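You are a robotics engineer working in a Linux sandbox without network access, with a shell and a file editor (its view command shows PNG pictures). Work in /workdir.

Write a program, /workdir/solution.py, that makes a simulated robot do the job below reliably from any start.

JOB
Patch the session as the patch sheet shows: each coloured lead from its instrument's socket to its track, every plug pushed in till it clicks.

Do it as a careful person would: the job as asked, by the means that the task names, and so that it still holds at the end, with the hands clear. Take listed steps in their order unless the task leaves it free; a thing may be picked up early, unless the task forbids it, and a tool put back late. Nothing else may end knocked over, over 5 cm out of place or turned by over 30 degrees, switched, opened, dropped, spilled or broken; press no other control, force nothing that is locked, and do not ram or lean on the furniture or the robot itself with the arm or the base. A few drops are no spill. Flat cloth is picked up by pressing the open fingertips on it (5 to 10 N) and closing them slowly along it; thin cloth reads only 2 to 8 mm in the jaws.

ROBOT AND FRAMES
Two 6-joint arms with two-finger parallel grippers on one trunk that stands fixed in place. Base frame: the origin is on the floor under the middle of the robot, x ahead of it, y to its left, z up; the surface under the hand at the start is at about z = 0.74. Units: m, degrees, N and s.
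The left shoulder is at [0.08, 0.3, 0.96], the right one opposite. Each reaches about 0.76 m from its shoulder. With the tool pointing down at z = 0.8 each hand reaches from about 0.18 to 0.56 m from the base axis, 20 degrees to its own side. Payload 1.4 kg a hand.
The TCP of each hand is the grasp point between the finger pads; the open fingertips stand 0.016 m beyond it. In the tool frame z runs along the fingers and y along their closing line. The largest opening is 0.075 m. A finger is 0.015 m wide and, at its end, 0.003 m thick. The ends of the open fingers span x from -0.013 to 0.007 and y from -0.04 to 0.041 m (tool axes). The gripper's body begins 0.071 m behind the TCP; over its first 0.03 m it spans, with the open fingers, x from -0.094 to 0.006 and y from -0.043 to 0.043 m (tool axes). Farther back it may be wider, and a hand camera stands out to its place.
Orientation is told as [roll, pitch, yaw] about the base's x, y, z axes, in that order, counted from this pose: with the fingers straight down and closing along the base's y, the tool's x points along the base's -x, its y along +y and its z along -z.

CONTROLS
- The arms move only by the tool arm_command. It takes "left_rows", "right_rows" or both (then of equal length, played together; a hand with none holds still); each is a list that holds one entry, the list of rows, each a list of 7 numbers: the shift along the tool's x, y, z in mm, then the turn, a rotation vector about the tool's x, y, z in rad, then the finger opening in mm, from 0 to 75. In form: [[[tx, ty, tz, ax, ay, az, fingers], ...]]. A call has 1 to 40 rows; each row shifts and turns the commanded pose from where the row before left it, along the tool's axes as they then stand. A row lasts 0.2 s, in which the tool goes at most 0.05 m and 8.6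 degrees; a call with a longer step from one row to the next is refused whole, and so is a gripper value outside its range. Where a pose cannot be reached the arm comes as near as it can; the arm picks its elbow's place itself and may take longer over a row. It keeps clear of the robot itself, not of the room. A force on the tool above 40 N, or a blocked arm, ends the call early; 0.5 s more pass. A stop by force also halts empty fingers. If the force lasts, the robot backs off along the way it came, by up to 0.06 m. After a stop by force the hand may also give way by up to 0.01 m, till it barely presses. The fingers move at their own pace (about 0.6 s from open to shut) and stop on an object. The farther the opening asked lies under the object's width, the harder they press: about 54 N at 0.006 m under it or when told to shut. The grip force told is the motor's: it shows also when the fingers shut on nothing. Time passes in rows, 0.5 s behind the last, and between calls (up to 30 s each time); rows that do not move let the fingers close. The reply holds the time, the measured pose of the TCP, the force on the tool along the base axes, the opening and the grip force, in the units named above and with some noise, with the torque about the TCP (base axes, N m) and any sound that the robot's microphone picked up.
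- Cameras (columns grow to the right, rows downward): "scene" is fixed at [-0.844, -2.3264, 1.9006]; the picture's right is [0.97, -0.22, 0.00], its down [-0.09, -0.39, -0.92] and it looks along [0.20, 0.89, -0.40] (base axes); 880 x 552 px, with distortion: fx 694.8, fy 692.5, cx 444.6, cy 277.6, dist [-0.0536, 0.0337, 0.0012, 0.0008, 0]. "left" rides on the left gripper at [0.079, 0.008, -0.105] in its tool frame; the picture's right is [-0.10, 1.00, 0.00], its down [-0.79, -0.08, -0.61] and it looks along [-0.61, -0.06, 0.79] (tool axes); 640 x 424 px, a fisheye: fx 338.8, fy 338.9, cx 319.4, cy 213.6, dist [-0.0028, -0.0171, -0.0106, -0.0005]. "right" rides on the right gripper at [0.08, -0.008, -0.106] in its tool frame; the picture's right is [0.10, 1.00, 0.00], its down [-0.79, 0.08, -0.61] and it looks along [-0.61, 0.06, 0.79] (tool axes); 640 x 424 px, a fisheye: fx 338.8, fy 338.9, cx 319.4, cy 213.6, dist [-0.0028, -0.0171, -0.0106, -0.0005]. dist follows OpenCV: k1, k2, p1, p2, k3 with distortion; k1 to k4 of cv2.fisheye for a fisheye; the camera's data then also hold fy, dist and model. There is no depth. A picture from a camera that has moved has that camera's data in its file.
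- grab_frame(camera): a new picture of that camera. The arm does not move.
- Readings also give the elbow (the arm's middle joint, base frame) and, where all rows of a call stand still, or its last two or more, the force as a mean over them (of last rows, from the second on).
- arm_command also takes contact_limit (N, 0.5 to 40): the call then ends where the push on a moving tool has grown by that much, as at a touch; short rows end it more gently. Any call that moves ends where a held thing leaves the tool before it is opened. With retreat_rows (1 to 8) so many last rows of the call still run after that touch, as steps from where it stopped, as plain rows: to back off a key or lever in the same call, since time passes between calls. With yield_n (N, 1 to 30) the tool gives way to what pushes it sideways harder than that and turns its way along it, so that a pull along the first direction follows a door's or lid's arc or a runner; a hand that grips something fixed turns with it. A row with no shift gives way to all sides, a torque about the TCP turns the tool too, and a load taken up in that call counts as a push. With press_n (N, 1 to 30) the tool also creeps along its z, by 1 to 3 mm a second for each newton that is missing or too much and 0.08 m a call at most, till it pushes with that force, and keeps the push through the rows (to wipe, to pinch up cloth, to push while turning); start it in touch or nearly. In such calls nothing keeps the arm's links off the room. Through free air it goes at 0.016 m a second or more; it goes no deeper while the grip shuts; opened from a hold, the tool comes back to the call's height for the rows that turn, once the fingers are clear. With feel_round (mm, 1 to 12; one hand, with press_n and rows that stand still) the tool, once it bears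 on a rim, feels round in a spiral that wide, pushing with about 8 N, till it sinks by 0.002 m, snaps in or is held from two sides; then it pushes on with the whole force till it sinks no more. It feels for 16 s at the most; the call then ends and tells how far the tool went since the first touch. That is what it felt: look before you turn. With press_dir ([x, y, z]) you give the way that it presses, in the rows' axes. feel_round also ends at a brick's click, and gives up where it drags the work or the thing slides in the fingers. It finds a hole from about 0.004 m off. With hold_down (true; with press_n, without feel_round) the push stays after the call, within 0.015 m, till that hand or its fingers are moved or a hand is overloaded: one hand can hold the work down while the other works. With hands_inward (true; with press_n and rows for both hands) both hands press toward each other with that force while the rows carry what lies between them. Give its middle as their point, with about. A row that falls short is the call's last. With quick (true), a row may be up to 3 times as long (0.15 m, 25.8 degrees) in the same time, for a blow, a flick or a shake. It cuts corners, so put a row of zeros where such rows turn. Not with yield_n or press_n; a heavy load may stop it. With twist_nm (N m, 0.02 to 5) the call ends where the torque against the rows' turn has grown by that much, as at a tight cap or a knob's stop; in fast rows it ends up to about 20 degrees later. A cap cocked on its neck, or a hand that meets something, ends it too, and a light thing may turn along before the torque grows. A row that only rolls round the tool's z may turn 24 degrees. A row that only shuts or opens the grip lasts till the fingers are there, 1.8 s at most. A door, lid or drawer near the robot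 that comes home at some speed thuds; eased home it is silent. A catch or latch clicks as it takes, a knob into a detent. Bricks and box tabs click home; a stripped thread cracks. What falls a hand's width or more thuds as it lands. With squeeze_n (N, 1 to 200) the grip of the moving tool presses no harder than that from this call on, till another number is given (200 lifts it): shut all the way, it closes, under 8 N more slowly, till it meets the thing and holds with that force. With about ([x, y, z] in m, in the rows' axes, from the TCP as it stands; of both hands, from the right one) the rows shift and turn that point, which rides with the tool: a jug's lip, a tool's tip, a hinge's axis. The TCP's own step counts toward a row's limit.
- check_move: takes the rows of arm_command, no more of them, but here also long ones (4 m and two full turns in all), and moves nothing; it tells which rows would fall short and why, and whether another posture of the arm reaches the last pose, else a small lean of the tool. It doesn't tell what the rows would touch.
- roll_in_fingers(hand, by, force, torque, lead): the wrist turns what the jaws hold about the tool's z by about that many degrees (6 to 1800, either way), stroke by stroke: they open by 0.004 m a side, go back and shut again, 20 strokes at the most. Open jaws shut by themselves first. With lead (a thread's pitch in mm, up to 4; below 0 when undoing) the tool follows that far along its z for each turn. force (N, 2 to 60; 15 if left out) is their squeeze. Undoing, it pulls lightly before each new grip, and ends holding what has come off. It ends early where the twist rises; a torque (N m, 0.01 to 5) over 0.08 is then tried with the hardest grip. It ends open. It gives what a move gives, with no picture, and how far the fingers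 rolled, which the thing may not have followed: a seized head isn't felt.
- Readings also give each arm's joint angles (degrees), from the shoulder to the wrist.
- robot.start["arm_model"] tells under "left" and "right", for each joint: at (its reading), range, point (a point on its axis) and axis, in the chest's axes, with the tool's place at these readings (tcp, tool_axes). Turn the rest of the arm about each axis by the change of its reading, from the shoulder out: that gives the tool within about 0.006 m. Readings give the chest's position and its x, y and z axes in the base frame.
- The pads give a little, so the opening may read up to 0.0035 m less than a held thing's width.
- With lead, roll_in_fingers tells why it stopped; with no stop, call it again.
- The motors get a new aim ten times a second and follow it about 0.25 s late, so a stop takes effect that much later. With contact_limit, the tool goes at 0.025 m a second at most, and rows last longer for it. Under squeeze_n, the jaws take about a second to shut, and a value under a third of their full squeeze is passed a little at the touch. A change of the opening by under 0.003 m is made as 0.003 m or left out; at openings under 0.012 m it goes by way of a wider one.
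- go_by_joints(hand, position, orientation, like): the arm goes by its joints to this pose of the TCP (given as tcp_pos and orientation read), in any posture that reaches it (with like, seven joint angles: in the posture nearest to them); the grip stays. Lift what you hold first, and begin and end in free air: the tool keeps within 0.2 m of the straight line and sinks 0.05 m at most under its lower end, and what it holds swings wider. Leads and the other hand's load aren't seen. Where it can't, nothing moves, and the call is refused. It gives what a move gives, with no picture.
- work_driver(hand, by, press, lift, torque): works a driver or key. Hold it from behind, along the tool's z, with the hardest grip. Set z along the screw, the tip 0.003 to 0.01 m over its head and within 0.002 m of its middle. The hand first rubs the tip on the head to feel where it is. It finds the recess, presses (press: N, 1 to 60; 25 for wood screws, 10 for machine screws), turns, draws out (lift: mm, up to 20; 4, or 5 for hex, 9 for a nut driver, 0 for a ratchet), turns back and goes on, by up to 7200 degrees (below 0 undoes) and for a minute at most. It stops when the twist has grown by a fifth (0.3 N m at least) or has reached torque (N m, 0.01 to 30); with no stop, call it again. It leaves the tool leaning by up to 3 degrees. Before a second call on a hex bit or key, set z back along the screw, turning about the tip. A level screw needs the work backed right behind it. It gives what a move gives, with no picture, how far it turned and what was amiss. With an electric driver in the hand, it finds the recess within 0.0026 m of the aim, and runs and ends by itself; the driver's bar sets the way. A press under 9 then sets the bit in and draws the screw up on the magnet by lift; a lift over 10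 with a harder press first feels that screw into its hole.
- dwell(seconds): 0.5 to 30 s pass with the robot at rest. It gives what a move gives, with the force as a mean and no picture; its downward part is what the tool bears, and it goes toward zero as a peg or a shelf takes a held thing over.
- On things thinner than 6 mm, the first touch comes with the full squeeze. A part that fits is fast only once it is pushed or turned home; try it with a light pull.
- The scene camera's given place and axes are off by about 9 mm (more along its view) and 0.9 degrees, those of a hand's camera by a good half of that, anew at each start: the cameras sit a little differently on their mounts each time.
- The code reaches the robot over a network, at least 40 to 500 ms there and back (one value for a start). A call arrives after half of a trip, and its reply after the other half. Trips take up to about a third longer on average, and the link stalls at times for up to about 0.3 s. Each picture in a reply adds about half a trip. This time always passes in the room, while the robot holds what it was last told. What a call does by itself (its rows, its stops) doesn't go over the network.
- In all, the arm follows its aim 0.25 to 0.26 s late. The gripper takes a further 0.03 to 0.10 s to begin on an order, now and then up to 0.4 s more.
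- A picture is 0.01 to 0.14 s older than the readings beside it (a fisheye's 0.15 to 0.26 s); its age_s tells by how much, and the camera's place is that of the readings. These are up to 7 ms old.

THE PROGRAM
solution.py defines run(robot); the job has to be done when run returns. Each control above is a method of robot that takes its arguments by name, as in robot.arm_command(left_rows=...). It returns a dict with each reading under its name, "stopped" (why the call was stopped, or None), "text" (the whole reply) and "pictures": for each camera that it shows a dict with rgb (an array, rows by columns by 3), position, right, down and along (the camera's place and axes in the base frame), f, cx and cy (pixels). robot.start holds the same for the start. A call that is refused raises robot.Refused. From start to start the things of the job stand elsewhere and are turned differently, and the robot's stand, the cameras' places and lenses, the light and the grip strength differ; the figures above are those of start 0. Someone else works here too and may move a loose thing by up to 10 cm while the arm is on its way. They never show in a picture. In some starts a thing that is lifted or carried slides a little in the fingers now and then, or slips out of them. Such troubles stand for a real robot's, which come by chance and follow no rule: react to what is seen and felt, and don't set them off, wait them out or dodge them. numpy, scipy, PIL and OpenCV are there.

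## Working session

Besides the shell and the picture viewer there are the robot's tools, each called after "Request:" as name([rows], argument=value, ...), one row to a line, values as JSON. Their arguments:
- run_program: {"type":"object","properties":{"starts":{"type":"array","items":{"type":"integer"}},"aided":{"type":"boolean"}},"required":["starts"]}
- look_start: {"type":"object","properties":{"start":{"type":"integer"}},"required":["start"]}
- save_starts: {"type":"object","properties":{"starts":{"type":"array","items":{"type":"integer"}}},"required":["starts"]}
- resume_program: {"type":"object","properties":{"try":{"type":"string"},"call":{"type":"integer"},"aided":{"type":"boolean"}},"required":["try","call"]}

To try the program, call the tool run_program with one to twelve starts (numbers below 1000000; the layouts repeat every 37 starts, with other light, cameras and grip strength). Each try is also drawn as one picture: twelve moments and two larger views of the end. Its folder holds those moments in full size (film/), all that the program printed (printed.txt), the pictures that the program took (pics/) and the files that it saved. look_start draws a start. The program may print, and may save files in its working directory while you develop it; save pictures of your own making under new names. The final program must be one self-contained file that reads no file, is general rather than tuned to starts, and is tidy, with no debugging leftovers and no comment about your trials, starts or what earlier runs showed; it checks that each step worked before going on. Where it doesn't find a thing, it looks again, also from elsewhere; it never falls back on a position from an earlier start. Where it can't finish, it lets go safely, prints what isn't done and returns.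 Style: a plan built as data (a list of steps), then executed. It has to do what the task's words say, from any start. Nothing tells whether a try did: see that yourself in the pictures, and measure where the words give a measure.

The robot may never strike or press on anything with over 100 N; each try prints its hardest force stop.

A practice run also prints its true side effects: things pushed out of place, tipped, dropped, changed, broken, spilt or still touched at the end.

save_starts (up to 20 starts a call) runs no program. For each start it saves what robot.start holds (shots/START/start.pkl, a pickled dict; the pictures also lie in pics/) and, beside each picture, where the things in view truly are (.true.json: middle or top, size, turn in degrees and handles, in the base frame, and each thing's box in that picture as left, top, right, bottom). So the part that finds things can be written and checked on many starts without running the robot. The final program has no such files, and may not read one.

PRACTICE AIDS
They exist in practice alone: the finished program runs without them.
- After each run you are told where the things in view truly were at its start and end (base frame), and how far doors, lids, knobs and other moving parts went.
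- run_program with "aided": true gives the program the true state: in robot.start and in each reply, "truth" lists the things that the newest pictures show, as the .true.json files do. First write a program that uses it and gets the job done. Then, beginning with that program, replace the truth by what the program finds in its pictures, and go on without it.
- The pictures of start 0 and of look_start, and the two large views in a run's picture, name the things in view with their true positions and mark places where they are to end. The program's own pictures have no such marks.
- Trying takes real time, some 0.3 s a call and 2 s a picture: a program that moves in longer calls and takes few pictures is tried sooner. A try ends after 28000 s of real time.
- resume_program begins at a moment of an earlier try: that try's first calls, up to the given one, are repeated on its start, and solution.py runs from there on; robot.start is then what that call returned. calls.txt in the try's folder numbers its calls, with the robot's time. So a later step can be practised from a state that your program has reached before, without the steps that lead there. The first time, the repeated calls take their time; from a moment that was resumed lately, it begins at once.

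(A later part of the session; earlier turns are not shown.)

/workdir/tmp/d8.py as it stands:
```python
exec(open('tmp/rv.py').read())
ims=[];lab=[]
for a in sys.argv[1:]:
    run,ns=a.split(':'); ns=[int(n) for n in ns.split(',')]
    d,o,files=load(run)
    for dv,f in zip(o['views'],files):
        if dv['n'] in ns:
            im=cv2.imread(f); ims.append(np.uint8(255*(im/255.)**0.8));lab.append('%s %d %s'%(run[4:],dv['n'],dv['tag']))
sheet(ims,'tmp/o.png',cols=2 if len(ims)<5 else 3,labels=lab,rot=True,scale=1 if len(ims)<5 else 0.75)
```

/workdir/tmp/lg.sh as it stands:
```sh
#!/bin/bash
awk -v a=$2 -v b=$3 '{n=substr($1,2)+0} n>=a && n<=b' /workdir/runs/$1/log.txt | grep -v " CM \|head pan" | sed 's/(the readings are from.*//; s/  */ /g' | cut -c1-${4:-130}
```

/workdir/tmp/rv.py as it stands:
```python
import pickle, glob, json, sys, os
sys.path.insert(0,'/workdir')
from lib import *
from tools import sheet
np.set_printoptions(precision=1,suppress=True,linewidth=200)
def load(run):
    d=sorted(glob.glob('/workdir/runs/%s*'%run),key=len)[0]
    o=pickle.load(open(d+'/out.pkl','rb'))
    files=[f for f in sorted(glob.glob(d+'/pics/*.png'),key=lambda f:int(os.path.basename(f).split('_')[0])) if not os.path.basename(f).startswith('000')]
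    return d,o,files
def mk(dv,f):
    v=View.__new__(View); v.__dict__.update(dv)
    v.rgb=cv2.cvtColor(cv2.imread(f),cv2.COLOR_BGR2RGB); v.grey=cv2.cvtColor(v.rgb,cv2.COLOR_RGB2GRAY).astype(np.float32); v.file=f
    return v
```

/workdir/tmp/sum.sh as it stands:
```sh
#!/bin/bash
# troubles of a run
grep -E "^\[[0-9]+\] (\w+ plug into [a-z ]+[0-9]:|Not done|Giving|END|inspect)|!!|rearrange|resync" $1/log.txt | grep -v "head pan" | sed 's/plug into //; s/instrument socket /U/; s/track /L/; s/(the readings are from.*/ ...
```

Request:
run_program(starts=[12,49,47,59,63,38,55,44])

```text
start 12: the program ran to its end; ended at 3046 s after 1100 calls; force stops 0; side effects: none; picture: runs/025_start12/film.png
truly, at the start (base frame, m): red jack lead middle [0.278, 0.01, 0.751]; red jack plug middle [0.38, 0.032, 0.755], turned -90.0 degrees; red jack plug middle [0.38, -0.012, 0.755], turned -89.0 degrees; orange jack lead middle [0.298, -0.595, 0.751]; orange jack plug middle [0.4, -0.573, 0.755], turned -90.0 degrees; orange jack plug middle [0.4, -0.617, 0.755], turned -90.0 degrees; yellow jack lead middle [0.238, -0.14, 0.751]; yellow jack plug middle [0.34, -0.118, 0.755], turned -90.0 degrees; yellow jack plug middle [0.34, -0.162, 0.755], turned -90.0 degrees; green jack lead middle [0.238, -0.38, 0.751]; green jack plug middle [0.34, -0.358, 0.755], turned -90.0 degrees; green jack plug middle [0.34, -0.402, 0.755], turned -90.0 degrees; blue jack lead middle [0.277, 0.102, 0.751]; blue jack plug middle [0.379, 0.124, 0.755], turned -90.0 degrees; blue jack plug middle [0.379, 0.08, 0.755], turned -89.0 degrees; purple jack lead middle [0.298, -0.69, 0.751]
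truly, at the end (base frame, m): red jack lead middle [0.295, -0.137, 0.78]; red jack plug middle [0.403, -0.123, 0.824], turned -90.0 degrees; red jack plug middle [0.367, -0.221, 0.755], turned -124.0 degrees; orange jack lead middle [0.303, -0.159, 0.795]; orange jack plug middle [0.402, -0.173, 0.824], turned -91.0 degrees; orange jack plug middle [0.401, -0.148, 0.782], turned -90.0 degrees; yellow jack lead middle [0.303, -0.26, 0.794]; yellow jack plug middle [0.401, -0.273, 0.824], turned -91.0 degrees; yellow jack plug middle [0.402, -0.248, 0.782], turned -90.0 degrees; green jack lead middle [0.301, -0.362, 0.793]; green jack plug middle [0.401, -0.323, 0.824], turned -90.0 degrees; green jack plug middle [0.401, -0.398, 0.782], turned -90.0 degrees; blue jack lead middle [0.308, -0.338, 0.794]; blue jack plug middle [0.401, -0.373, 0.824], turned -91.0 degrees; blue jack plug middle [0.402, -0.298, 0.782], turned -90.0 degrees; purple jack lead middle [0.284, -0.499, 0.765]

start 49: the program ran to its end; ended at 2664 s after 1048 calls; force stops 0; side effects: none; picture: runs/025_start49/film.png
truly, at the start (base frame, m): red jack lead middle [0.278, 0.01, 0.751]; red jack plug middle [0.38, 0.032, 0.755], turned -90.0 degrees; red jack plug middle [0.38, -0.012, 0.755], turned -89.0 degrees; orange jack lead middle [0.298, -0.595, 0.751]; orange jack plug middle [0.4, -0.573, 0.755], turned -90.0 degrees; orange jack plug middle [0.4, -0.617, 0.755], turned -90.0 degrees; yellow jack lead middle [0.238, -0.14, 0.751]; yellow jack plug middle [0.34, -0.118, 0.755], turned -90.0 degrees; yellow jack plug middle [0.34, -0.162, 0.755], turned -90.0 degrees; green jack lead middle [0.238, -0.38, 0.751]; green jack plug middle [0.34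, -0.358, 0.755], turned -90.0 degrees; green jack plug middle [0.34, -0.402, 0.755], turned -90.0 degrees; blue jack lead middle [0.277, 0.102, 0.751]; blue jack plug middle [0.379, 0.124, 0.755], turned -90.0 degrees; blue jack plug middle [0.379, 0.08, 0.755], turned -89.0 degrees; purple jack lead middle [0.298, -0.69, 0.751]
truly, at the end (base frame, m): red jack lead middle [0.308, -0.161, 0.794]; red jack plug middle [0.399, -0.198, 0.782], turned -90.0 degrees; red jack plug middle [0.4, -0.123, 0.824], turned -90.0 degrees; orange jack lead middle [0.308, -0.166, 0.778]; orange jack plug middle [0.4, -0.148, 0.782], turned -90.0 degrees; orange jack plug middle [0.4, -0.173, 0.824], turned -90.0 degrees; yellow jack lead middle [0.301, -0.261, 0.793]; yellow jack plug middle [0.398, -0.273, 0.824], turned -90.0 degrees; yellow jack plug middle [0.4, -0.248, 0.782], turned -90.0 degrees; green jack lead middle [0.299, -0.361, 0.793]; green jack plug middle [0.4, -0.323, 0.824], turned -90.0 degrees; green jack plug middle [0.399, -0.398, 0.782], turned -90.0 degrees; blue jack lead middle [0.306, -0.339, 0.795]; blue jack plug middle [0.399, -0.373, 0.824], turned -91.0 degrees; blue jack plug middle [0.4, -0.298, 0.782], turned -90.0 degrees; purple jack lead middle [0.311, -0.473, 0.804]

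start 47: the program ran to its end; ended at 2109 s after 856 calls; force stops 0; side effects: none; picture: runs/025_start47/film.png
truly, at the start (base frame, m): red jack lead middle [0.267, 0.204, 0.751]; red jack plug middle [0.367, 0.23, 0.755], turned -87.0 degrees; red jack plug middle [0.369, 0.187, 0.755], turned -87.0 degrees; orange jack lead middle [0.298, -0.396, 0.751]; orange jack plug middle [0.4, -0.373, 0.755], turned -90.0 degrees; orange jack plug middle [0.4, -0.417, 0.755], turned -90.0 degrees; yellow jack lead middle [0.238, 0.059, 0.751]; yellow jack plug middle [0.34, 0.082, 0.755], turned -90.0 degrees; yellow jack plug middle [0.34, 0.038, 0.755], turned -90.0 degrees; green jack lead middle [0.238, -0.18, 0.751]; green jack plug middle [0.34, -0.158, 0.755], turned -90.0 degrees; green jack plug middle [0.34, -0.202, 0.755], turned -90.0 degrees; blue jack lead middle [0.262, 0.296, 0.751]; blue jack plug middle [0.363, 0.322, 0.755], turned -87.0 degrees; blue jack plug middle [0.365, 0.278, 0.755], turned -87.0 degrees; purple jack lead middle [0.298, -0.491, 0.751]
truly, at the end (base frame, m): red jack lead middle [0.301, 0.042, 0.789]; red jack plug middle [0.4, 0.077, 0.824], turned -90.0 degrees; red jack plug middle [0.4, 0.002, 0.782], turned -90.0 degrees; orange jack lead middle [0.302, 0.041, 0.794]; orange jack plug middle [0.4, 0.027, 0.824], turned -91.0 degrees; orange jack plug middle [0.401, 0.052, 0.782], turned -90.0 degrees; yellow jack lead middle [0.301, -0.06, 0.794]; yellow jack plug middle [0.399, -0.073, 0.824], turned -90.0 degrees; yellow jack plug middle [0.4, -0.048, 0.782], turned -90.0 degrees; green jack lead middle [0.3, -0.163, 0.794]; green jack plug middle [0.4, -0.123, 0.824], turned -90.0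 degrees; green jack plug middle [0.4, -0.198, 0.782], turned -90.0 degrees; blue jack lead middle [0.307, -0.138, 0.794]; blue jack plug middle [0.4, -0.173, 0.824], turned -91.0 degrees; blue jack plug middle [0.4, -0.098, 0.782], turned -90.0 degrees; purple jack lead middle [0.306, -0.254, 0.794]

start 59: the program ran to its end; ended at 2181 s after 743 calls; force stops 0; side effects: none; picture: runs/025_start59/film.png
truly, at the start (base frame, m): red jack lead middle [0.284, 0.059, 0.751]; red jack plug middle [0.387, 0.076, 0.755], turned -92.0 degrees; red jack plug middle [0.385, 0.032, 0.755], turned -92.0 degrees; orange jack lead middle [0.298, -0.546, 0.751]; orange jack plug middle [0.4, -0.523, 0.755], turned -90.0 degrees; orange jack plug middle [0.4, -0.567, 0.755], turned -90.0 degrees; yellow jack lead middle [0.238, -0.091, 0.751]; yellow jack plug middle [0.34, -0.068, 0.755], turned -90.0 degrees; yellow jack plug middle [0.34, -0.112, 0.755], turned -90.0 degrees; green jack lead middle [0.238, -0.33, 0.751]; green jack plug middle [0.34, -0.308, 0.755], turned -90.0 degrees; green jack plug middle [0.34, -0.352, 0.755], turned -90.0 degrees; blue jack lead middle [0.288, 0.151, 0.751]; blue jack plug middle [0.39, 0.168, 0.755], turned -92.0 degrees; blue jack plug middle [0.389, 0.124, 0.755], turned -92.0 degrees; purple jack lead middle [0.298, -0.641, 0.751]
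truly, at the end (base frame, m): red jack lead middle [0.303, -0.107, 0.789]; red jack plug middle [0.403, -0.073, 0.824], turned -90.0 degrees; red jack plug middle [0.402, -0.148, 0.782], turned -90.0 degrees; orange jack lead middle [0.304, -0.11, 0.795]; orange jack plug middle [0.402, -0.123, 0.824], turned -91.0 degrees; orange jack plug middle [0.402, -0.098, 0.782], turned -90.0 degrees; yellow jack lead middle [0.304, -0.21, 0.794]; yellow jack plug middle [0.402, -0.223, 0.824], turned -91.0 degrees; yellow jack plug middle [0.402, -0.198, 0.782], turned -90.0 degrees; green jack lead middle [0.301, -0.311, 0.793]; green jack plug middle [0.401, -0.273, 0.824], turned -90.0 degrees; green jack plug middle [0.401, -0.348, 0.782], turned -90.0 degrees; blue jack lead middle [0.307, -0.288, 0.794]; blue jack plug middle [0.401, -0.323, 0.824], turned -91.0 degrees; blue jack plug middle [0.401, -0.248, 0.782], turned -90.0 degrees; purple jack lead middle [0.308, -0.407, 0.794]

start 63: the program ran to its end; ended at 2251 s after 916 calls; force stops 0; side effects: none; picture: runs/025_start63/film.png
truly, at the start (base frame, m): red jack lead middle [0.246, 0.066, 0.751]; red jack plug middle [0.349, 0.086, 0.755], turned -91.0 degrees; red jack plug middle [0.348, 0.042, 0.755], turned -91.0 degrees; orange jack lead middle [0.298, -0.545, 0.751]; orange jack plug middle [0.4, -0.523, 0.755], turned -90.0 degrees; orange jack plug middle [0.4, -0.567, 0.755], turned -90.0 degrees; yellow jack lead middle [0.238, -0.09, 0.751]; yellow jack plug middle [0.34, -0.068, 0.755], turned -90.0 degrees; yellow jack plug middle [0.34, -0.112, 0.755], turned -90.0 degrees; green jack lead middle [0.238, -0.33, 0.751]; green jack plug middle [0.34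, -0.308, 0.755], turned -90.0 degrees; green jack plug middle [0.34, -0.352, 0.755], turned -90.0 degrees; blue jack lead middle [0.248, 0.158, 0.751]; blue jack plug middle [0.35, 0.178, 0.755], turned -91.0 degrees; blue jack plug middle [0.349, 0.134, 0.755], turned -91.0 degrees; purple jack lead middle [0.298, -0.64, 0.751]
truly, at the end (base frame, m): red jack lead middle [0.302, -0.108, 0.787]; red jack plug middle [0.4, -0.074, 0.824], turned -90.0 degrees; red jack plug middle [0.401, -0.148, 0.782], turned -90.0 degrees; orange jack lead middle [0.303, -0.11, 0.795]; orange jack plug middle [0.401, -0.123, 0.824], turned -90.0 degrees; orange jack plug middle [0.401, -0.099, 0.782], turned -90.0 degrees; yellow jack lead middle [0.302, -0.211, 0.794]; yellow jack plug middle [0.401, -0.223, 0.824], turned -90.0 degrees; yellow jack plug middle [0.401, -0.199, 0.782], turned -90.0 degrees; green jack lead middle [0.3, -0.312, 0.793]; green jack plug middle [0.401, -0.274, 0.824], turned -90.0 degrees; green jack plug middle [0.4, -0.348, 0.782], turned -90.0 degrees; blue jack lead middle [0.307, -0.289, 0.795]; blue jack plug middle [0.401, -0.323, 0.824], turned -91.0 degrees; blue jack plug middle [0.401, -0.249, 0.782], turned -90.0 degrees; purple jack lead middle [0.307, -0.406, 0.795]

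start 38: the program ran to its end; ended at 144 s after 76 calls; force stops 0; side effects: none; picture: runs/025_start38/film.png
truly, at the start (base frame, m): red jack lead middle [0.36, 0.034, 0.751]; red jack plug middle [0.464, 0.034, 0.755], turned -102.0 degrees; red jack plug middle [0.455, -0.009, 0.755], turned -102.0 degrees; orange jack lead middle [0.398, -0.595, 0.751]; orange jack plug middle [0.5, -0.573, 0.755], turned -90.0 degrees; orange jack plug middle [0.5, -0.617, 0.755], turned -90.0 degrees; yellow jack lead middle [0.338, -0.14, 0.751]; yellow jack plug middle [0.44, -0.118, 0.755], turned -90.0 degrees; yellow jack plug middle [0.44, -0.162, 0.755], turned -90.0 degrees; green jack lead middle [0.338, -0.38, 0.751]; green jack plug middle [0.44, -0.358, 0.755], turned -90.0 degrees; green jack plug middle [0.44, -0.402, 0.755], turned -90.0 degrees; blue jack lead middle [0.38, 0.124, 0.751]; blue jack plug middle [0.484, 0.124, 0.755], turned -102.0 degrees; blue jack plug middle [0.475, 0.081, 0.755], turned -102.0 degrees; purple jack lead middle [0.398, -0.69, 0.751]
truly, at the end (base frame, m): red jack lead middle [0.36, 0.034, 0.751]; red jack plug middle [0.464, 0.034, 0.755], turned -102.0 degrees; red jack plug middle [0.455, -0.009, 0.755], turned -102.0 degrees; orange jack lead middle [0.398, -0.595, 0.751]; orange jack plug middle [0.5, -0.573, 0.755], turned -90.0 degrees; orange jack plug middle [0.5, -0.617, 0.755], turned -90.0 degrees; yellow jack lead middle [0.338, -0.14, 0.751]; yellow jack plug middle [0.44, -0.118, 0.755], turned -90.0 degrees; yellow jack plug middle [0.44, -0.162, 0.755], turned -90.0 degrees; green jack lead middle [0.338, -0.38, 0.751]; green jack plug middle [0.44, -0.358, 0.755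], turned -90.0 degrees; green jack plug middle [0.44, -0.402, 0.755], turned -90.0 degrees; blue jack lead middle [0.38, 0.124, 0.751]; blue jack plug middle [0.484, 0.124, 0.755], turned -102.0 degrees; blue jack plug middle [0.475, 0.081, 0.755], turned -102.0 degrees; purple jack lead middle [0.398, -0.69, 0.751]

start 55: the program ran to its end; ended at 1820 s after 689 calls; force stops 0; side effects: none; picture: runs/025_start55/film.png
truly, at the start (base frame, m): red jack lead middle [0.348, 0.196, 0.751]; red jack plug middle [0.45, 0.218, 0.755], turned -90.0 degrees; red jack plug middle [0.45, 0.174, 0.755], turned -90.0 degrees; orange jack lead middle [0.348, -0.396, 0.751]; orange jack plug middle [0.45, -0.373, 0.755], turned -90.0 degrees; orange jack plug middle [0.45, -0.417, 0.755], turned -90.0 degrees; yellow jack lead middle [0.288, 0.059, 0.751]; yellow jack plug middle [0.39, 0.082, 0.755], turned -90.0 degrees; yellow jack plug middle [0.39, 0.038, 0.755], turned -90.0 degrees; green jack lead middle [0.288, -0.18, 0.751]; green jack plug middle [0.39, -0.158, 0.755], turned -90.0 degrees; green jack plug middle [0.39, -0.202, 0.755], turned -90.0 degrees; blue jack lead middle [0.348, 0.288, 0.751]; blue jack plug middle [0.45, 0.31, 0.755], turned -90.0 degrees; blue jack plug middle [0.45, 0.266, 0.755], turned -90.0 degrees; purple jack lead middle [0.348, -0.491, 0.751]
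truly, at the end (base frame, m): red jack lead middle [0.362, 0.048, 0.774]; red jack plug middle [0.452, 0.077, 0.824], turned -90.0 degrees; red jack plug middle [0.452, 0.002, 0.782], turned -90.0 degrees; orange jack lead middle [0.357, 0.054, 0.798]; orange jack plug middle [0.452, 0.027, 0.824], turned -91.0 degrees; orange jack plug middle [0.452, 0.051, 0.782], turned -90.0 degrees; yellow jack lead middle [0.354, -0.061, 0.794]; yellow jack plug middle [0.452, -0.073, 0.824], turned -91.0 degrees; yellow jack plug middle [0.452, -0.049, 0.782], turned -90.0 degrees; green jack lead middle [0.351, -0.161, 0.794]; green jack plug middle [0.452, -0.124, 0.824], turned -90.0 degrees; green jack plug middle [0.451, -0.198, 0.782], turned -90.0 degrees; blue jack lead middle [0.357, -0.138, 0.793]; blue jack plug middle [0.45, -0.173, 0.824], turned -91.0 degrees; blue jack plug middle [0.451, -0.099, 0.782], turned -90.0 degrees; purple jack lead middle [0.356, -0.25, 0.798]

start 44: the program ran to its end; ended at 2426 s after 996 calls; force stops 1, the hardest at 51 N; side effects: none; picture: runs/025_start44/film.png
truly, at the start (base frame, m): red jack lead middle [0.398, 0.096, 0.751]; red jack plug middle [0.5, 0.118, 0.755], turned -90.0 degrees; red jack plug middle [0.5, 0.074, 0.755], turned -90.0 degrees; orange jack lead middle [0.398, -0.496, 0.751]; orange jack plug middle [0.5, -0.473, 0.755], turned -90.0 degrees; orange jack plug middle [0.5, -0.517, 0.755], turned -90.0 degrees; yellow jack lead middle [0.338, -0.041, 0.751]; yellow jack plug middle [0.44, -0.018, 0.755], turned -90.0 degrees; yellow jack plug middle [0.44, -0.062, 0.755], turned -90.0 degrees; green jack lead middle [0.338, -0.28, 0.751]; green jack plug middle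 [0.44, -0.258, 0.755], turned -90.0 degrees; green jack plug middle [0.44, -0.302, 0.755], turned -90.0 degrees; blue jack lead middle [0.398, 0.188, 0.751]; blue jack plug middle [0.5, 0.21, 0.755], turned -90.0 degrees; blue jack plug middle [0.5, 0.166, 0.755], turned -90.0 degrees; purple jack lead middle [0.398, -0.591, 0.751]
truly, at the end (base frame, m): red jack lead middle [0.401, -0.058, 0.791]; red jack plug middle [0.501, -0.023, 0.824], turned -90.0 degrees; red jack plug middle [0.501, -0.098, 0.782], turned -90.0 degrees; orange jack lead middle [0.403, -0.059, 0.794]; orange jack plug middle [0.501, -0.073, 0.824], turned -91.0 degrees; orange jack plug middle [0.501, -0.048, 0.782], turned -90.0 degrees; yellow jack lead middle [0.409, -0.176, 0.785]; yellow jack plug middle [0.5, -0.173, 0.824], turned -91.0 degrees; yellow jack plug middle [0.5, -0.148, 0.782], turned -90.0 degrees; green jack lead middle [0.4, -0.257, 0.791]; green jack plug middle [0.5, -0.223, 0.824], turned -90.0 degrees; green jack plug middle [0.499, -0.298, 0.782], turned -90.0 degrees; blue jack lead middle [0.386, -0.193, 0.765]; blue jack plug middle [0.499, -0.198, 0.782], turned -90.0 degrees; blue jack plug middle [0.459, -0.153, 0.756], turned -62.0 degrees; purple jack lead middle [0.406, -0.358, 0.795]
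```

```bash
cd /workdir; for s in 12 49 47 59 63 38 55 44; do echo "== $s"; tmp/sum.sh runs/025_start$s 150 | grep -v rearrange; done
```

```text
== 12
[110]     resync left [5.1 4.3 1.3] [ 0.9 -1.7 -0.1]
[319]     resync left [-3.8 -2.7  1.9] [0.2 1.9 0. ]
[364]     resync left [ 4.3 -1.7 -1. ] [-1.  -1.3 -0.1]
[382] red L2: the left arm does not reach that far
[393]     resync left [4.6 1.7 2.6] [ 0.5 -1.4  0.1]
[416] red L2: the left arm does not reach that far
[436]     resync right [-5.6 -2.4  1.5] [-0.5  0.3 -0.4]
[449] red L2: the left arm does not reach that far
[469]     resync right [ 4.6 -0.8  1.3] [-0.3 -1.5 -0.1]
[482] red L2: the left arm does not reach that far
[493]     resync left [ 6.3  5.8 -2.2] [ 0.4 -1.1 -0.2]
[517] red L2: the left arm does not reach that far
[549]     resync left [ 4.8 -3.7  1.8] [-0.9 -0.4  0.4]
[551] red L2: the left arm does not reach that far
[562]     resync left [5.1 4.2 8.4] [ 2.6 -0.1 -0.4]
[571]     resync right [ 5.4 -4.7  0.3] [-1.  -0.4  0.1]
[576] red L2: something holds the left hand back
[577]     resync left [-3.3 -3.6  0.1] [-1.3  0.7  0.4]
[586]     resync right [-5.5 11.1 -2.2] [2.8 1.  0.4]
[599]     resync left [ 1.1 -6.9  2.8] [-1.7 -0.5 -0.1]
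[601] red L2: the left arm does not reach that far
[612]     resync left [-2.7 -5.  17.1] [1.3 1.5 0.6]
[621]     resync right [ 1.2 -8.9  1.6] [-2.  -0.7 -0.4]
[636] red L2: the left arm does not reach that far
[656]     resync right [-1.7  7.1  1.7] [ 1.2 -0.1  0.1]
[667]     resync left [-2.1  7.  -5.1] [ 1.5  0.6 -0.1]
[669] red L2: the left arm does not reach that far
[680]     resync left [  0.9  -1.  -13.4] [-1.9 -0.8  0.1]
[703] red L2: the left arm does not reach that far
[735]     resync left [-3.3  9.6 -3.7] [ 2.6  0.9 -0.2]
[737] red L2: the left arm does not reach that far
[748]     resync left [  2.    2.8 -26.5] [-2.1 -1.8  0.2]
[753]     resync right [ 3.7 -9.9  2.4] [-2.5 -0.2 -0.1]
[775]     resync right [-1.3  4.9 -0.4] [ 1.4 -0.3  1. ]
[775] red U1: the free hand did not come to rest on the bay
[785]     resync left [6.7 1.7 3.9] [ 1.2 -1.6  0.1]
[794]     resync right [-3.8  2.7 -2. ] [ 1.   0.6 -0.9]
[799]     !! left hand out of reach, approached as far as the arm can: row 1 (row 1: the arm would meet the robot's body; short by 0.011 m and 1.0 deg
[799]     resync left [-15.8  -2.4  27.5] [-0.4  2.5  0.1]
[799] red U1: the left arm stopped: out of reach
[800]     resync left [ 0.8  2.7 -4.6] [ 0.6 -1.5  0.1]
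[821]     resync left [-1.2 11.2 -2.9] [2.4 0.4 0.1]
[884]     resync left [-7.  -3.1 -0. ] [-1.1  0.9  0.1]
[926]     resync left [ 2.9 -4.8  2.9] [-1.4 -1.   0.2]
[992]     resync left [ 4.6  5.3 -5.2] [ 0.7 -1.5  0.1]
[1066]     resync left [3.6 4.  3. ] [ 1.1 -0.5 -0.4]
[1090]     resync left [ -5.1 -10.4  -0.2] [-1.6  1.1 -0.1]
[1090] purple U7: the free hand did not come to rest on the bay
[1100] END calls 1100 pics 179 bay (7, -1, 0) seated 12
== 49
[18]     resync right [ 4.8 -3.5  2. ] [-0.9 -0.8 -0.2]
[31]     resync left [ 4.8  4.  -0.7] [ 0.9 -1.1 -0.1]
[151]     resync right [-3.3 -5.  -3.3] [-1.3  0.7  0.1]
[329]     resync left [-10.9  -5.4  -2.6] [-1.4  2.1  0.3]
[347] red L2: the left arm does not reach that far
[358]     resync left [0.5 6.4 1.1] [ 1.3 -0.9  0.2]
[367]     resync right [ 4.5 -5.2  2.9] [-1.5 -1.6 -0.5]
[372] red L2: something holds the left hand back
[373]     resync left [ 3.3 -5.6  0.3] [-0.8 -0.3 -0.2]
[382]     resync right [-4.9  4.7  1.5] [ 1.   1.1 -0. ]
[396] red L2: the left arm does not reach that far
[416]     resync right [ 4.3 -4.2 -1.2] [-1.  -1.3  0.2]
[427]     resync left [ 1.1 -9.6  7.3] [-2.6 -0.4 -0.2]
[429] red L2: the left arm does not reach that far
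[439]     !! left hand out of reach, approached as far as the arm can: row 6 (row 6: the arm can't take that pose from this posture; short by 0.008 m 
[439]     resync left [  26.1 -570.1 -114.1] [  0.8 -17.3  -0.7]
[441]     resync left [0.3 3.8 8.8] [ 1.6 -0.6  0.3]
[450]     resync right [-5.3  2.6  0.6] [ 0.9  1.2 -0.4]
[463]     resync left [-0.8  6.6 -1.8] [1.3 0.4 0.1]
[465] red L2: the left arm does not reach that far
[476]     resync left [  8.2   5.2 -12.8] [-0.4 -2.1 -0.1]
[490]     !! left hand out of reach, approached as far as the arm can: row 2 (row 2: the arm would meet the robot's body; short by 0.003 m and 0.0 deg
[490]     resync left [-14.7 -14.7  10.6] [-2.7  0.8  1.1]
[490] red L2: the left arm stopped: out of reach
[492]     resync left [ 4.5 -1.  33.6] [ 3.5  1.3 -0.2]
[514] red L2: the left arm does not reach that far
[525]     resync left [ 2.8  3.3 -0.6] [ 0.6 -1.3  0.4]
[534]     resync right [ 6.9 -3.6  4.1] [-0.9 -1.7  0.6]
[539]     !! left hand out of reach, approached as far as the arm can: row 2 (row 2: the arm would meet the robot's body; short by 0.008 m and 1.0 deg
[539]     resync left [-15.1  -3.    9.1] [-0.   1.2  0. ]
[539] red L2: the left arm stopped: out of reach
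[549]     resync right [-7.1  7.2 -5.1] [ 1.6  1.6 -0. ]
[563] red L2: the left arm does not reach that far
[574]     resync left [ 1.3  6.5 -1.7] [ 1.  -0.1  0.1]
[583]     resync right [ 3.3 -7.6  3.7] [-1.5 -0.4 -0.2]
[588] red L2: something holds the left hand back
[590]     resync left [6.4 0.5 2.2] [-0.3 -1.2  0. ]
[599]     resync right [ 6.1 -2.1 -1.2] [-0.5 -1.3  0.3]
[604]     !! left hand out of reach, approached as far as the arm can: row 1 (row 1: the arm would meet the robot's body; short by 0.01 m and 1.0 degr
[604]     resync left [-11.8 -13.5  28.7] [-2.6  1.1 -0.5]
[604] red L2: the left arm stopped: out of reach
[605]     resync left [ 1.2  2.1 20.3] [ 2.8 -0.5  0.4]
[614]     resync right [-4.1  5.7 -0.6] [1.  0.7 0.1]
[619]     !! left hand out of reach, approached as far as the arm can: row 2 (row 2: the arm would meet the robot's body; short by 0.011 m and 1.0 deg
[619]     resync left [-14.   -1.7  10.9] [ 0.4  1.7 -0.2]
[619] red L2: the left arm stopped: out of reach
[620]     resync left [-5.7  3.4  1. ] [ 1.4 -2.2  0.8]
[630]     !! left hand out of reach, approached as far as the arm can: row 2 (row 2: the arm would meet the robot's body; short by 0.01 m and 1.0 degr
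[630]     resync left [-13.8  -0.1  15.9] [0.6 1.5 0.5]
[630] red U1: the left arm stopped: out of reach
[652]     resync left [ 2.8 -6.7  4.4] [-1.7 -0.6  0.2]
[689]     resync right [ 2.5 -6.9  3.7] [-1.4 -0.6 -0.5]
[716]     resync left [7.2 3.3 2.1] [ 1.1 -1.9 -0.2]
[754] orange U2: something holds the left hand back
[765]     resync right [ 2.9 -6.   2.1] [-1.2 -0.9 -0.5]
[770] orange U2: something holds the left hand back
[772]     resync left [-5.2  0.1 -1.9] [-0.5  1.5  0.2]
[856]     resync left [3.9 5.9 0.3] [ 0.8 -0.8  0.4]
[894]     resync left [-3.8 -7.1 -0.4] [-1.8  1.1 -0.4]
[930]     resync left [1.1 4.8 0.7] [ 1.5 -0.7 -0.2]
[964]     resync right [ 5.4 -2.8  0.4] [-0.3 -1.3 -0.3]
[1000] inspect ['red L2']
[1047] inspect []
[1047] END calls 1047 pics 195 bay (5, -1, 0) seated 14
== 47
[46]     resync right [ 4.6 -5.9  2.8] [-1.2 -1.1 -0.1]
[53]     resync left [3.4 7.  0.9] [ 1.8 -0.7 -0. ]
[90]     resync right [9.  3.  5.4] [ 0.4 -1.8 -0. ]
[118]     resync left [-1.4 -7.6 -0.1] [-2.1 -0.1 -0.2]
[158]     resync right [ 1.8 -3.9  0.8] [-1.  -1.1 -0.2]
[200]     resync left [-7.5 -1.5 -4.4] [-0.6  1.7  0.1]
[235]     resync left [8.2 1.6 2.9] [ 0.3 -2.1 -0.4]
[247]     resync right [ 2.1  8.7 -0. ] [ 1.6 -1.1 -0. ]
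[308]     resync right [ 0.8 -5.2 -1.4] [-1.5 -0.2 -0.3]
[349]     resync left [5.4 0.6 3.3] [-0.1 -1.5  0.6]
[462]     resync right [ 0.8 11.8  1.8] [ 2.7 -0.4 -0.1]
[475] orange U2: the right arm does not reach that far
[476]     resync right [ 1.2  1.8 26. ] [-2.4  0.5  0.2]
[485]     resync right [ 9.4 -7.2  1.4] [-1.6 -2.1  0. ]
[519]     resync right [-9.4  5.2 -1.2] [1.2 2.3 0.1]
[519] orange U2: the free hand did not come to rest on the bay
[529]     resync left [ 3.3  3.2 -3.4] [ 0.1 -1.9  0.3]
[543]     !! left hand out of reach, approached as far as the arm can: row 2 (row 2: the arm would meet the robot's body; short by 0.013 m and 1.0 deg
[543]     resync left [-15.4  -6.   11.1] [-0.9  2.  -0.4]
[543] orange U2: the left arm stopped: out of reach
[544]     resync left [4.8 7.  8.7] [ 2.7 -2.   0.3]
[553]     resync right [10.5 -2.9  0.8] [-0.6 -2.1 -0.1]
[556]     !! left hand out of reach, approached as far as the arm can: row 16 (row 16: the arm would meet the robot's body; short by 0.008 m and 0.0 d
[556]     resync left [-14.8 -16.4  15.6] [-2.   2.4 -0.1]
[556] orange U2: the left arm stopped: out of reach
[557]     resync left [5.2 3.7 4.9] [ 1.2 -2.7  0.4]
[566]     resync right [-9.5  3.2 -1.9] [0.6 2.  0.1]
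[569]     !! left hand out of reach, approached as far as the arm can: row 15 (row 15: the arm would meet the robot's body; short by 0.009 m and 0.0 d
[569]     resync left [-16.2  -6.3  23.9] [-1.4  2.1 -0.4]
[569] orange U2: the left arm stopped: out of reach
[570]     resync left [-0.9  1.5  2.3] [ 1.5 -0.2  0.5]
[618]     resync left [6.6 3.2 1.2] [ 0.6 -1.6 -0.1]
[677]     resync left [-5.8 -2.4 -2.1] [-1.   1.3  0. ]
[690]     resync right [-5.5  1.7 -2.8] [0.3 1.1 0.3]
[756]     resync left [ 4.2 -1.8  0.6] [-0.1 -1.3 -0.5]
[795] purple U7: the plug has slid in the fingers
[855] inspect []
[855] END calls 855 pics 132 bay (5, 0, 0) seated 14
== 59
[31]     resync left [7.  4.7 1.7] [ 1.  -1.2  0.1]
[87]     resync right [-7.1  2.2 -2.9] [ 0.9  1.3 -0. ]
[152]     resync left [-6.1 -1.7 -2. ] [-0.7  0.6 -0.2]
[168]     resync right [-5.8 -7.6 -3.9] [-1.8  1.2  0.1]
[261]     resync right [ 8.1 -6.2  3.6] [-1.4 -2.2  0.2]
[285]     resync right [-7.6  7.3 -2.6] [0.9 1.8 0.1]
[285] yellow L3: the free hand did not come to rest on the bay
[296]     resync left [ 3.1  4.  -3.8] [ 0.6 -1.4  0.1]
[308]     !! left hand out of reach, approached as far as the arm can: row 16 (row 16: the arm would meet the robot's body; short by 0.004 m and 0.0 d
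[308]     resync left [-6.4 -8.3 17.8] [-1.5  0.7  0.4]
[308] yellow L3: the left arm stopped: out of reach
[309]     resync left [8.3 2.4 4. ] [ 1.3 -0.9 -0.3]
[365]     resync right [5.3 3.2 3.2] [ 1.  -0.8 -0.2]
[430]     resync right [ 3.4 -3.9  2.2] [-1.7 -1.7  0.2]
[443]     resync left [ 6.5 -5.9 -0.4] [-1.4 -1.5  0.3]
[467]     resync right [-1.9  4.1 -1.8] [ 1.2  1.3 -0. ]
[525]     resync left [ 6.7 -5.4  3. ] [-1.3 -1.3  0.4]
[735]     resync left [ 3.7 -0.2  4.4] [ 0.1 -1.8  0.1]
[742] inspect []
[742] END calls 742 pics 106 bay (7, -1, 0) seated 14
== 63
[31]     resync left [11.2  3.   0.7] [ 1.2 -1.8 -0.1]
[102] green L6: the free hand did not come to rest on the bay
[112]     resync right [ 6.3 -3.9  2.3] [-0.8 -1.4 -0.1]
[123]     !! right hand out of reach, approached as far as the arm can: row 1 (row 1: the arm would meet the robot's body; short by 0.004 m and 0.0 de
[123]     resync right [-18.    7.1  13. ] [ 1.   2.8 -0.4]
[123] green L6: the right arm stopped: out of reach
[124]     resync right [ 5.7 -0.5  5.2] [-0.6 -2.5  0.3]
[135]     !! right hand out of reach, approached as far as the arm can: row 5 (row 5: the arm would meet the robot's body; short by 0.004 m and 1.0 de
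[135]     resync right [-9.6  1.8 -4.9] [ 0.4  1.5 -0.3]
[135] green L6: the right arm stopped: out of reach
[136]     !! right hand out of reach, approached as far as the arm can: row 2 (row 2: the arm would meet the robot's body; short by 0.011 m and 0.0 de
[136]     resync right [  22.4  111.1 -235. ] [  0.9 -18.8   4.6]
[166]     resync left [-11.1  -8.1  -2. ] [-1.8  2.5 -0. ]
[166] green L6: the free hand did not come to rest on the bay
[218]     resync left [7.5 6.3 0.6] [ 0.8 -2.4 -0.2]
[299] blue L4: the plug has slid in the fingers
[309]     resync right [ 5.6  2.4 -0.1] [-0.2 -0.8 -0.1]
[320]     !! right hand out of reach, approached as far as the arm can: row 2 (row 2: the arm would meet the robot's body; short by 0.012 m and 1.0 de
[320]     resync right [-14.7  -3.5   5.9] [-0.5  2.4 -0.7]
[320] blue L4: the right arm stopped: out of reach
[373]     resync right [4.4 5.6 1.1] [ 1.1 -0.6  0.2]
[396]     resync left [ 6.2  2.9 -4.8] [ 0.4 -1.3 -0.2]
[408]     resync right [ 5.2  7.3 -0.3] [ 1.7 -0.8 -0.3]
[472]     resync left [-5.9 -5.1  3.3] [-0.8  1.8  0.5]
[513]     resync left [3.7 6.2 2.2] [ 0.9 -1.2 -0.5]
[525]     resync right [-4.2 -9.4 -2.7] [-1.8  1.   0.5]
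[538]     resync right [  4.   -2.6 -11.3] [ 1.2 -2.  -0.2]
[578]     resync left [2.5 1.9 3.2] [ 1.3 -0.8  0.6]
[665]     !! left hand out of reach, approached as far as the arm can: row 1 (row 1: the arm would meet the robot's body; short by 0.004 m and 0.0 deg
[665]     resync left [-12.1  -2.2  22.7] [-0.3  0.7  0.5]
[665] orange U2: the left arm stopped: out of reach
[723]     resync right [ 1.9 -5.   0.3] [-1.2 -1.   0.2]
[740]     resync right [-6.9  3.5 -2.4] [ 0.2  1.5 -0.1]
[787]     resync left [2.9 5.8 1. ] [ 0.9 -1.3  0.2]
[860]     resync left [-3.1 -6.8 -1. ] [-0.7  1.2  0.1]
[915] inspect []
[915] END calls 915 pics 143 bay (7, -1, 0) seated 14
== 38
[75] Giving up: the patch sheet cannot be read
[75] END calls 75 pics 36 bay (0, 0, 0) seated 0
[76] Not done: nothing is patched.
== 55
[1]     resync left [4.2 5.8 2.3] [ 1.6 -1.2  0.4]
[22]     resync right [ 4.6 -5.4 -0.7] [-1.2 -1.1  0. ]
[48]     resync right [-4.3  4.6 -0.6] [1.2 0.9 0.2]
[81]     resync left [-4.9 -3.2 -1.9] [-1.2  1.3 -0.3]
[81] green L6: the free hand did not come to rest on the bay
[159]     resync right [-5.9  0.5 -2.4] [0.2 1.3 0.3]
[270]     resync right [3.  4.9 2.8] [ 1.1 -1.  -0.3]
[309]     resync right [-5.2 -3.8 -4. ] [-1.   0.8  0.4]
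[337]     resync right [ 6.  -4.2  4.5] [-1.5 -1.6  0. ]
[418]     resync right [-4.   7.5 -5.8] [2.1 1.3 0.2]
[420]     resync left [4.6 4.7 1.8] [ 1.5 -1.   0.3]
[463]     resync right [ 1.4 -5.3 -0.5] [-1.3 -0.8 -0. ]
[477] orange U2: the fingers did not close on the plug's barrel
[478]     resync left [3.2 1.6 0.6] [ 0.9 -1.2 -0.2]
[485]     resync right [-4.7  1.8 -0.2] [ 0.5  1.5 -0.4]
[498]     resync left [ 6.7 -7.1 -2.3] [-1.8 -1.9  0.5]
[520]     resync right [ 6.7 -1.7  1.9] [-0.1 -2.3  0.6]
[607]     resync left [ 7.   0.7 -0.5] [ 0.1 -1.5 -0.1]
[641]     resync left [-5.6  2.2  0.1] [ 0.6  1.1 -0.2]
[688] inspect []
[688] END calls 688 pics 100 bay (7, -2, 0) seated 14
== 44
[53]     resync left [1.9 3.4 1.3] [ 1.2 -0.9 -0.1]
[146] blue L4: the left arm does not reach that far
[210]     resync right [ 4.7 -0.2  3.9] [ 0.3 -1.4 -0.1]
[212] blue U6: the plug has slid in the fingers
[222]     resync right [ 6.2 -3.2  3.2] [-1.4 -0.  -0.2]
[261]     resync right [5.7 3.2 3.5] [ 0.6 -2.   0.4]
[263] blue U6: the plug has slid in the fingers
[273]     resync right [ 4.3 -6.3  5.7] [-2.8  0.8 -0.2]
[284] blue U6: something holds the right hand back
[285]     resync right [-2.3  9.5 -0.7] [2.1 0.5 0.3]
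[305] blue U6: the plug has slid in the fingers
[356] blue U6: the plug has slid in the fingers
[385] blue U6: the plug has slid in the fingers
[395]     resync right [ 5.3 -4.7 -0.8] [-1.  -1.5 -0.2]
[416] blue U6: the plug has slid in the fingers
[444] blue U6: the plug has slid in the fingers
[473] blue U6: the plug has slid in the fingers
[502] blue U6: the plug has slid in the fingers
[512]     resync right [ 5.5 -2.3 -1.9] [-1.7 -2.1  0.4]
[519] yellow L3: something holds the right hand back
[531] yellow L3: something holds the right hand back
[543] yellow L3: something holds the right hand back
[544]     resync right [-5.1 -2.6 -1.4] [ 1.1  1.  -0.5]
[621]     resync left [ 2.8  3.3 -1.5] [ 0.6 -1.2  0.4]
[623]     resync right [ 1.7 -3.4  1.7] [-1.4 -1.1 -0.2]
[660]     resync right [-0.5  2.8 -3.4] [1.3 0.6 0.1]
[673]     resync left [-4.2  7.1  0.3] [1.4 1.  0. ]
[739]     resync right [ 2.8 -5.3  0.5] [-0.8 -0.2 -0.1]
[750]     resync left [-7.4  4.8 -3.2] [ 1.4  1.4 -0.4]
[785]     resync left [ 3.9  3.2 -3. ] [ 0.3 -1.8 -0.1]
[797]     resync right [ 4.4 -0.9  4.4] [-0.3 -1.1 -0. ]
[826]     resync left [-3.  -3.  -3.7] [-1.2  1.7  0.1]
[903]     resync left [2.7 4.2 0.4] [ 1.2 -1.3 -0.4]
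[916]     resync right [ 0.4  5.9 -0.5] [1.4 0.1 0.9]
[950] inspect ['blue U6']
[963] blue U6: something holds the right hand back
[979]     !! stopped in row 3 (right hand): force at 51 N 
[979]     resync right [ 4.3  1.7 19.3] [ 0.1 -1.5 -1.4]
[979] blue U6: the right arm stopped: stopped in row 3 (right hand): force at 51 N 
[980]     resync right [-1.7 -2.8  1.4] [-0.6 -1.9 -0.3]
[995] blue U6: something holds the right hand back
[996] END calls 996 pics 186 bay (5, 1, 0) seated 13
```

```bash
cd /workdir && tmp/lg.sh 025_start12 362 394 140 | head -70; echo ----; tmp/lg.sh 025_start55 70 82 140; grep -c "holder" runs/025_start*/log.txt; grep -h " CM " runs/025*/log.txt | grep -v "every row" | sed 's/^\[[0-9]*\] *//; s/[0-9][0-9.]*/N/g; s/\(N, \)*N/N/g' | cut -c1-110 | sort | uniq -c | sort -rn | head
```

```text
[364] resync left [ 4.3 -1.7 -1. ] [-1. -1.3 -0.1]
[367] found red 1 [(-34, 300, 1), (-35, 344, 0)] [0.8, 0.73]
[367] red plug into track 2 left 40 0 -0.017 opening 34 lane None (-34, 300, 1)
[372] examine 0.64 [ 1.6 -1.3 -1.5] free 0.65 [ 2.5 -1.4 -2.4] [ 0.5 -3.1]
[373] settle left [-8.5 0.2 -2.4] [-0.1 1.1 -0.1]
[374] settle left [-0.4 0.8 -0.3] [0.2 0.1 0.1]
[375] lower 4.2 [0.4 1. 1.8] [-0. 1. 1.]
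[376] lower 2.8 [-0.9 1.3 -0.1] [ 0. -0. -0.]
[377] lower 1.4 [ 0.1 -0.4 0.9] [0. 0. 0.]
[378] lower 0.0 [ 0.6 -0.7 1.3] [-0. -0. 2.]
[379] shut 0.0135 7.6 [-1. 0. 1.] 1064.6
[380] shut 0.0133 50.9 [-1. 0. 1.] 1066.1
[380] picked 0.0133 [ 0.1 -0.4 0.7]
[382] bay True [ 1.8 -1.4 0.5] [ 0.1 -0.1 -0.3] 17
[382] slide [ 0. -0.4 0. ] 3.05 3.05
[382] holder right 0.02 50 20 0.012
[382] red plug into track 2: the left arm does not reach that far
[384] lower 7.0 [-0.3 -0.1 0.3] [-0. 1. -0.]
[385] lower 5.6 [-1.4 0.7 0.9] [-1. 2. -1.]
[386] lower 4.2 [-1. -0.2 0.9] [-0. 2. 0.]
[387] lower 2.8 [ 0.1 1.5 -1.9] [ 1. -2. -1.]
[388] lower 1.4 [-0.5 1.2 -0.4] [-1. 1. -0.]
[389] lower 0.0 [-0.2 0.8 -0.3] [-1. 0. -0.]
[393] resync left [4.6 1.7 2.6] [ 0.5 -1.4 0.1]
----
[70] shut 0.0134 49.9 [-0. -1. -0.] 149.8
[70] picked 0.0134 [ 0.2 -0.2 1.1]
[72] bay True [ 0.2 -0.7 0.4] [-0. 0. -0.2] 29
[72] slide [0. 0.4 1.2] 3.23 3.18
[72] holder left -0.02 50 40 0.016
[76] hold 6 [-14.9 -8.6 2.5] [ 0.4 -0.3 4.6]
[77] hold 21.0 [-17.1 -10.7 -0.5] [ 0.1 -0.9 20.7]
[81] resync left [-4.9 -3.2 -1.9] [-1.2 1.3 -0.3]
[81] green plug into track 6: the free hand did not come to rest on the bay
runs/025_start12/log.txt:26
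runs/025_start38/log.txt:0
runs/025_start44/log.txt:14
runs/025_start47/log.txt:16
runs/025_start49/log.txt:21
runs/025_start55/log.txt:18
runs/025_start59/log.txt:15
runs/025_start63/log.txt:16
      5 CM left hand would fall short: row N (row N: the arm would meet the other arm; short by N m and N degrees; ano
      1 CM left hand would fall short: row N (row N: the arm would meet the robot's body; short by N m and N degrees; 
```

```bash
cd /workdir && tmp/lg.sh 025_start38 30 80 140; python3 tmp/d8.py 025_start38:43,45,47,49,51,53
```

```text
[36] left [1.4 0.7 3.1 2.7 2.5 2.2] [-0.2 0.2 -1.1 0.8 -0.1 1.2 -0.6 0.3 -0. 1.1 -1.1 -0.7 -0.3 0.2 -0.3] 3
[41] sheet 1.5 5 ['red', 'orange', 'white', 'green', 'blue', 'purple', 'white']
[43] sheet 0.5 5 ['red', 'orange', 'yellow', 'green', 'blue', 'purple', 'white']
[45] sheet 1.5 5 ['red', 'orange', 'white', 'green', 'blue', 'purple', 'white']
[47] sheet 2.0 5 ['red', 'orange', 'yellow', 'green', 'blue', 'purple', 'white']
[49] sheet 1.5 5 ['red', 'orange', 'yellow', 'green', 'blue', 'purple', 'white']
[51] sheet 1.0 5 ['red', 'orange', 'white', 'green', 'blue', 'purple', 'white']
[53] sheet 1.5 5 ['red', 'orange', 'white', 'green', 'blue', 'purple', 'white']
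[55] sheet 0.5 5 ['red', 'orange', 'yellow', 'green', 'blue', 'purple', 'white']
[57] sheet 1.5 5 ['red', 'orange', 'white', 'green', 'blue', 'purple', 'white']
[59] sheet 2.0 5 ['orange', 'white', 'green', 'blue', 'purple', 'white']
[61] sheet 1.0 5 ['red', 'orange', 'white', 'green', 'blue', 'purple', 'white']
[63] sheet 1.0 5 ['red', 'orange', 'white', 'green', 'blue', 'purple', 'white']
[65] sheet 2.0 5 ['red', 'orange', 'white', 'green', 'blue', 'purple', 'white']
[67] sheet -1.0 4 ['orange', 'orange', 'white', 'green', 'blue', 'purple', 'white']
[69] sheet 2.0 5 ['red', 'orange', 'white', 'green', 'blue', 'purple', 'white']
[73] sheet 1.5 5 ['red', 'orange', 'white', 'green', 'blue', 'purple', 'white']
[75] sheet 1.5 5 ['red', 'orange', 'white', 'green', 'blue', 'purple', 'white']
[75] Giving up: the patch sheet cannot be read
[75] END calls 75 pics 36 bay (0, 0, 0) seated 0
[76] Not done: nothing is patched.
```

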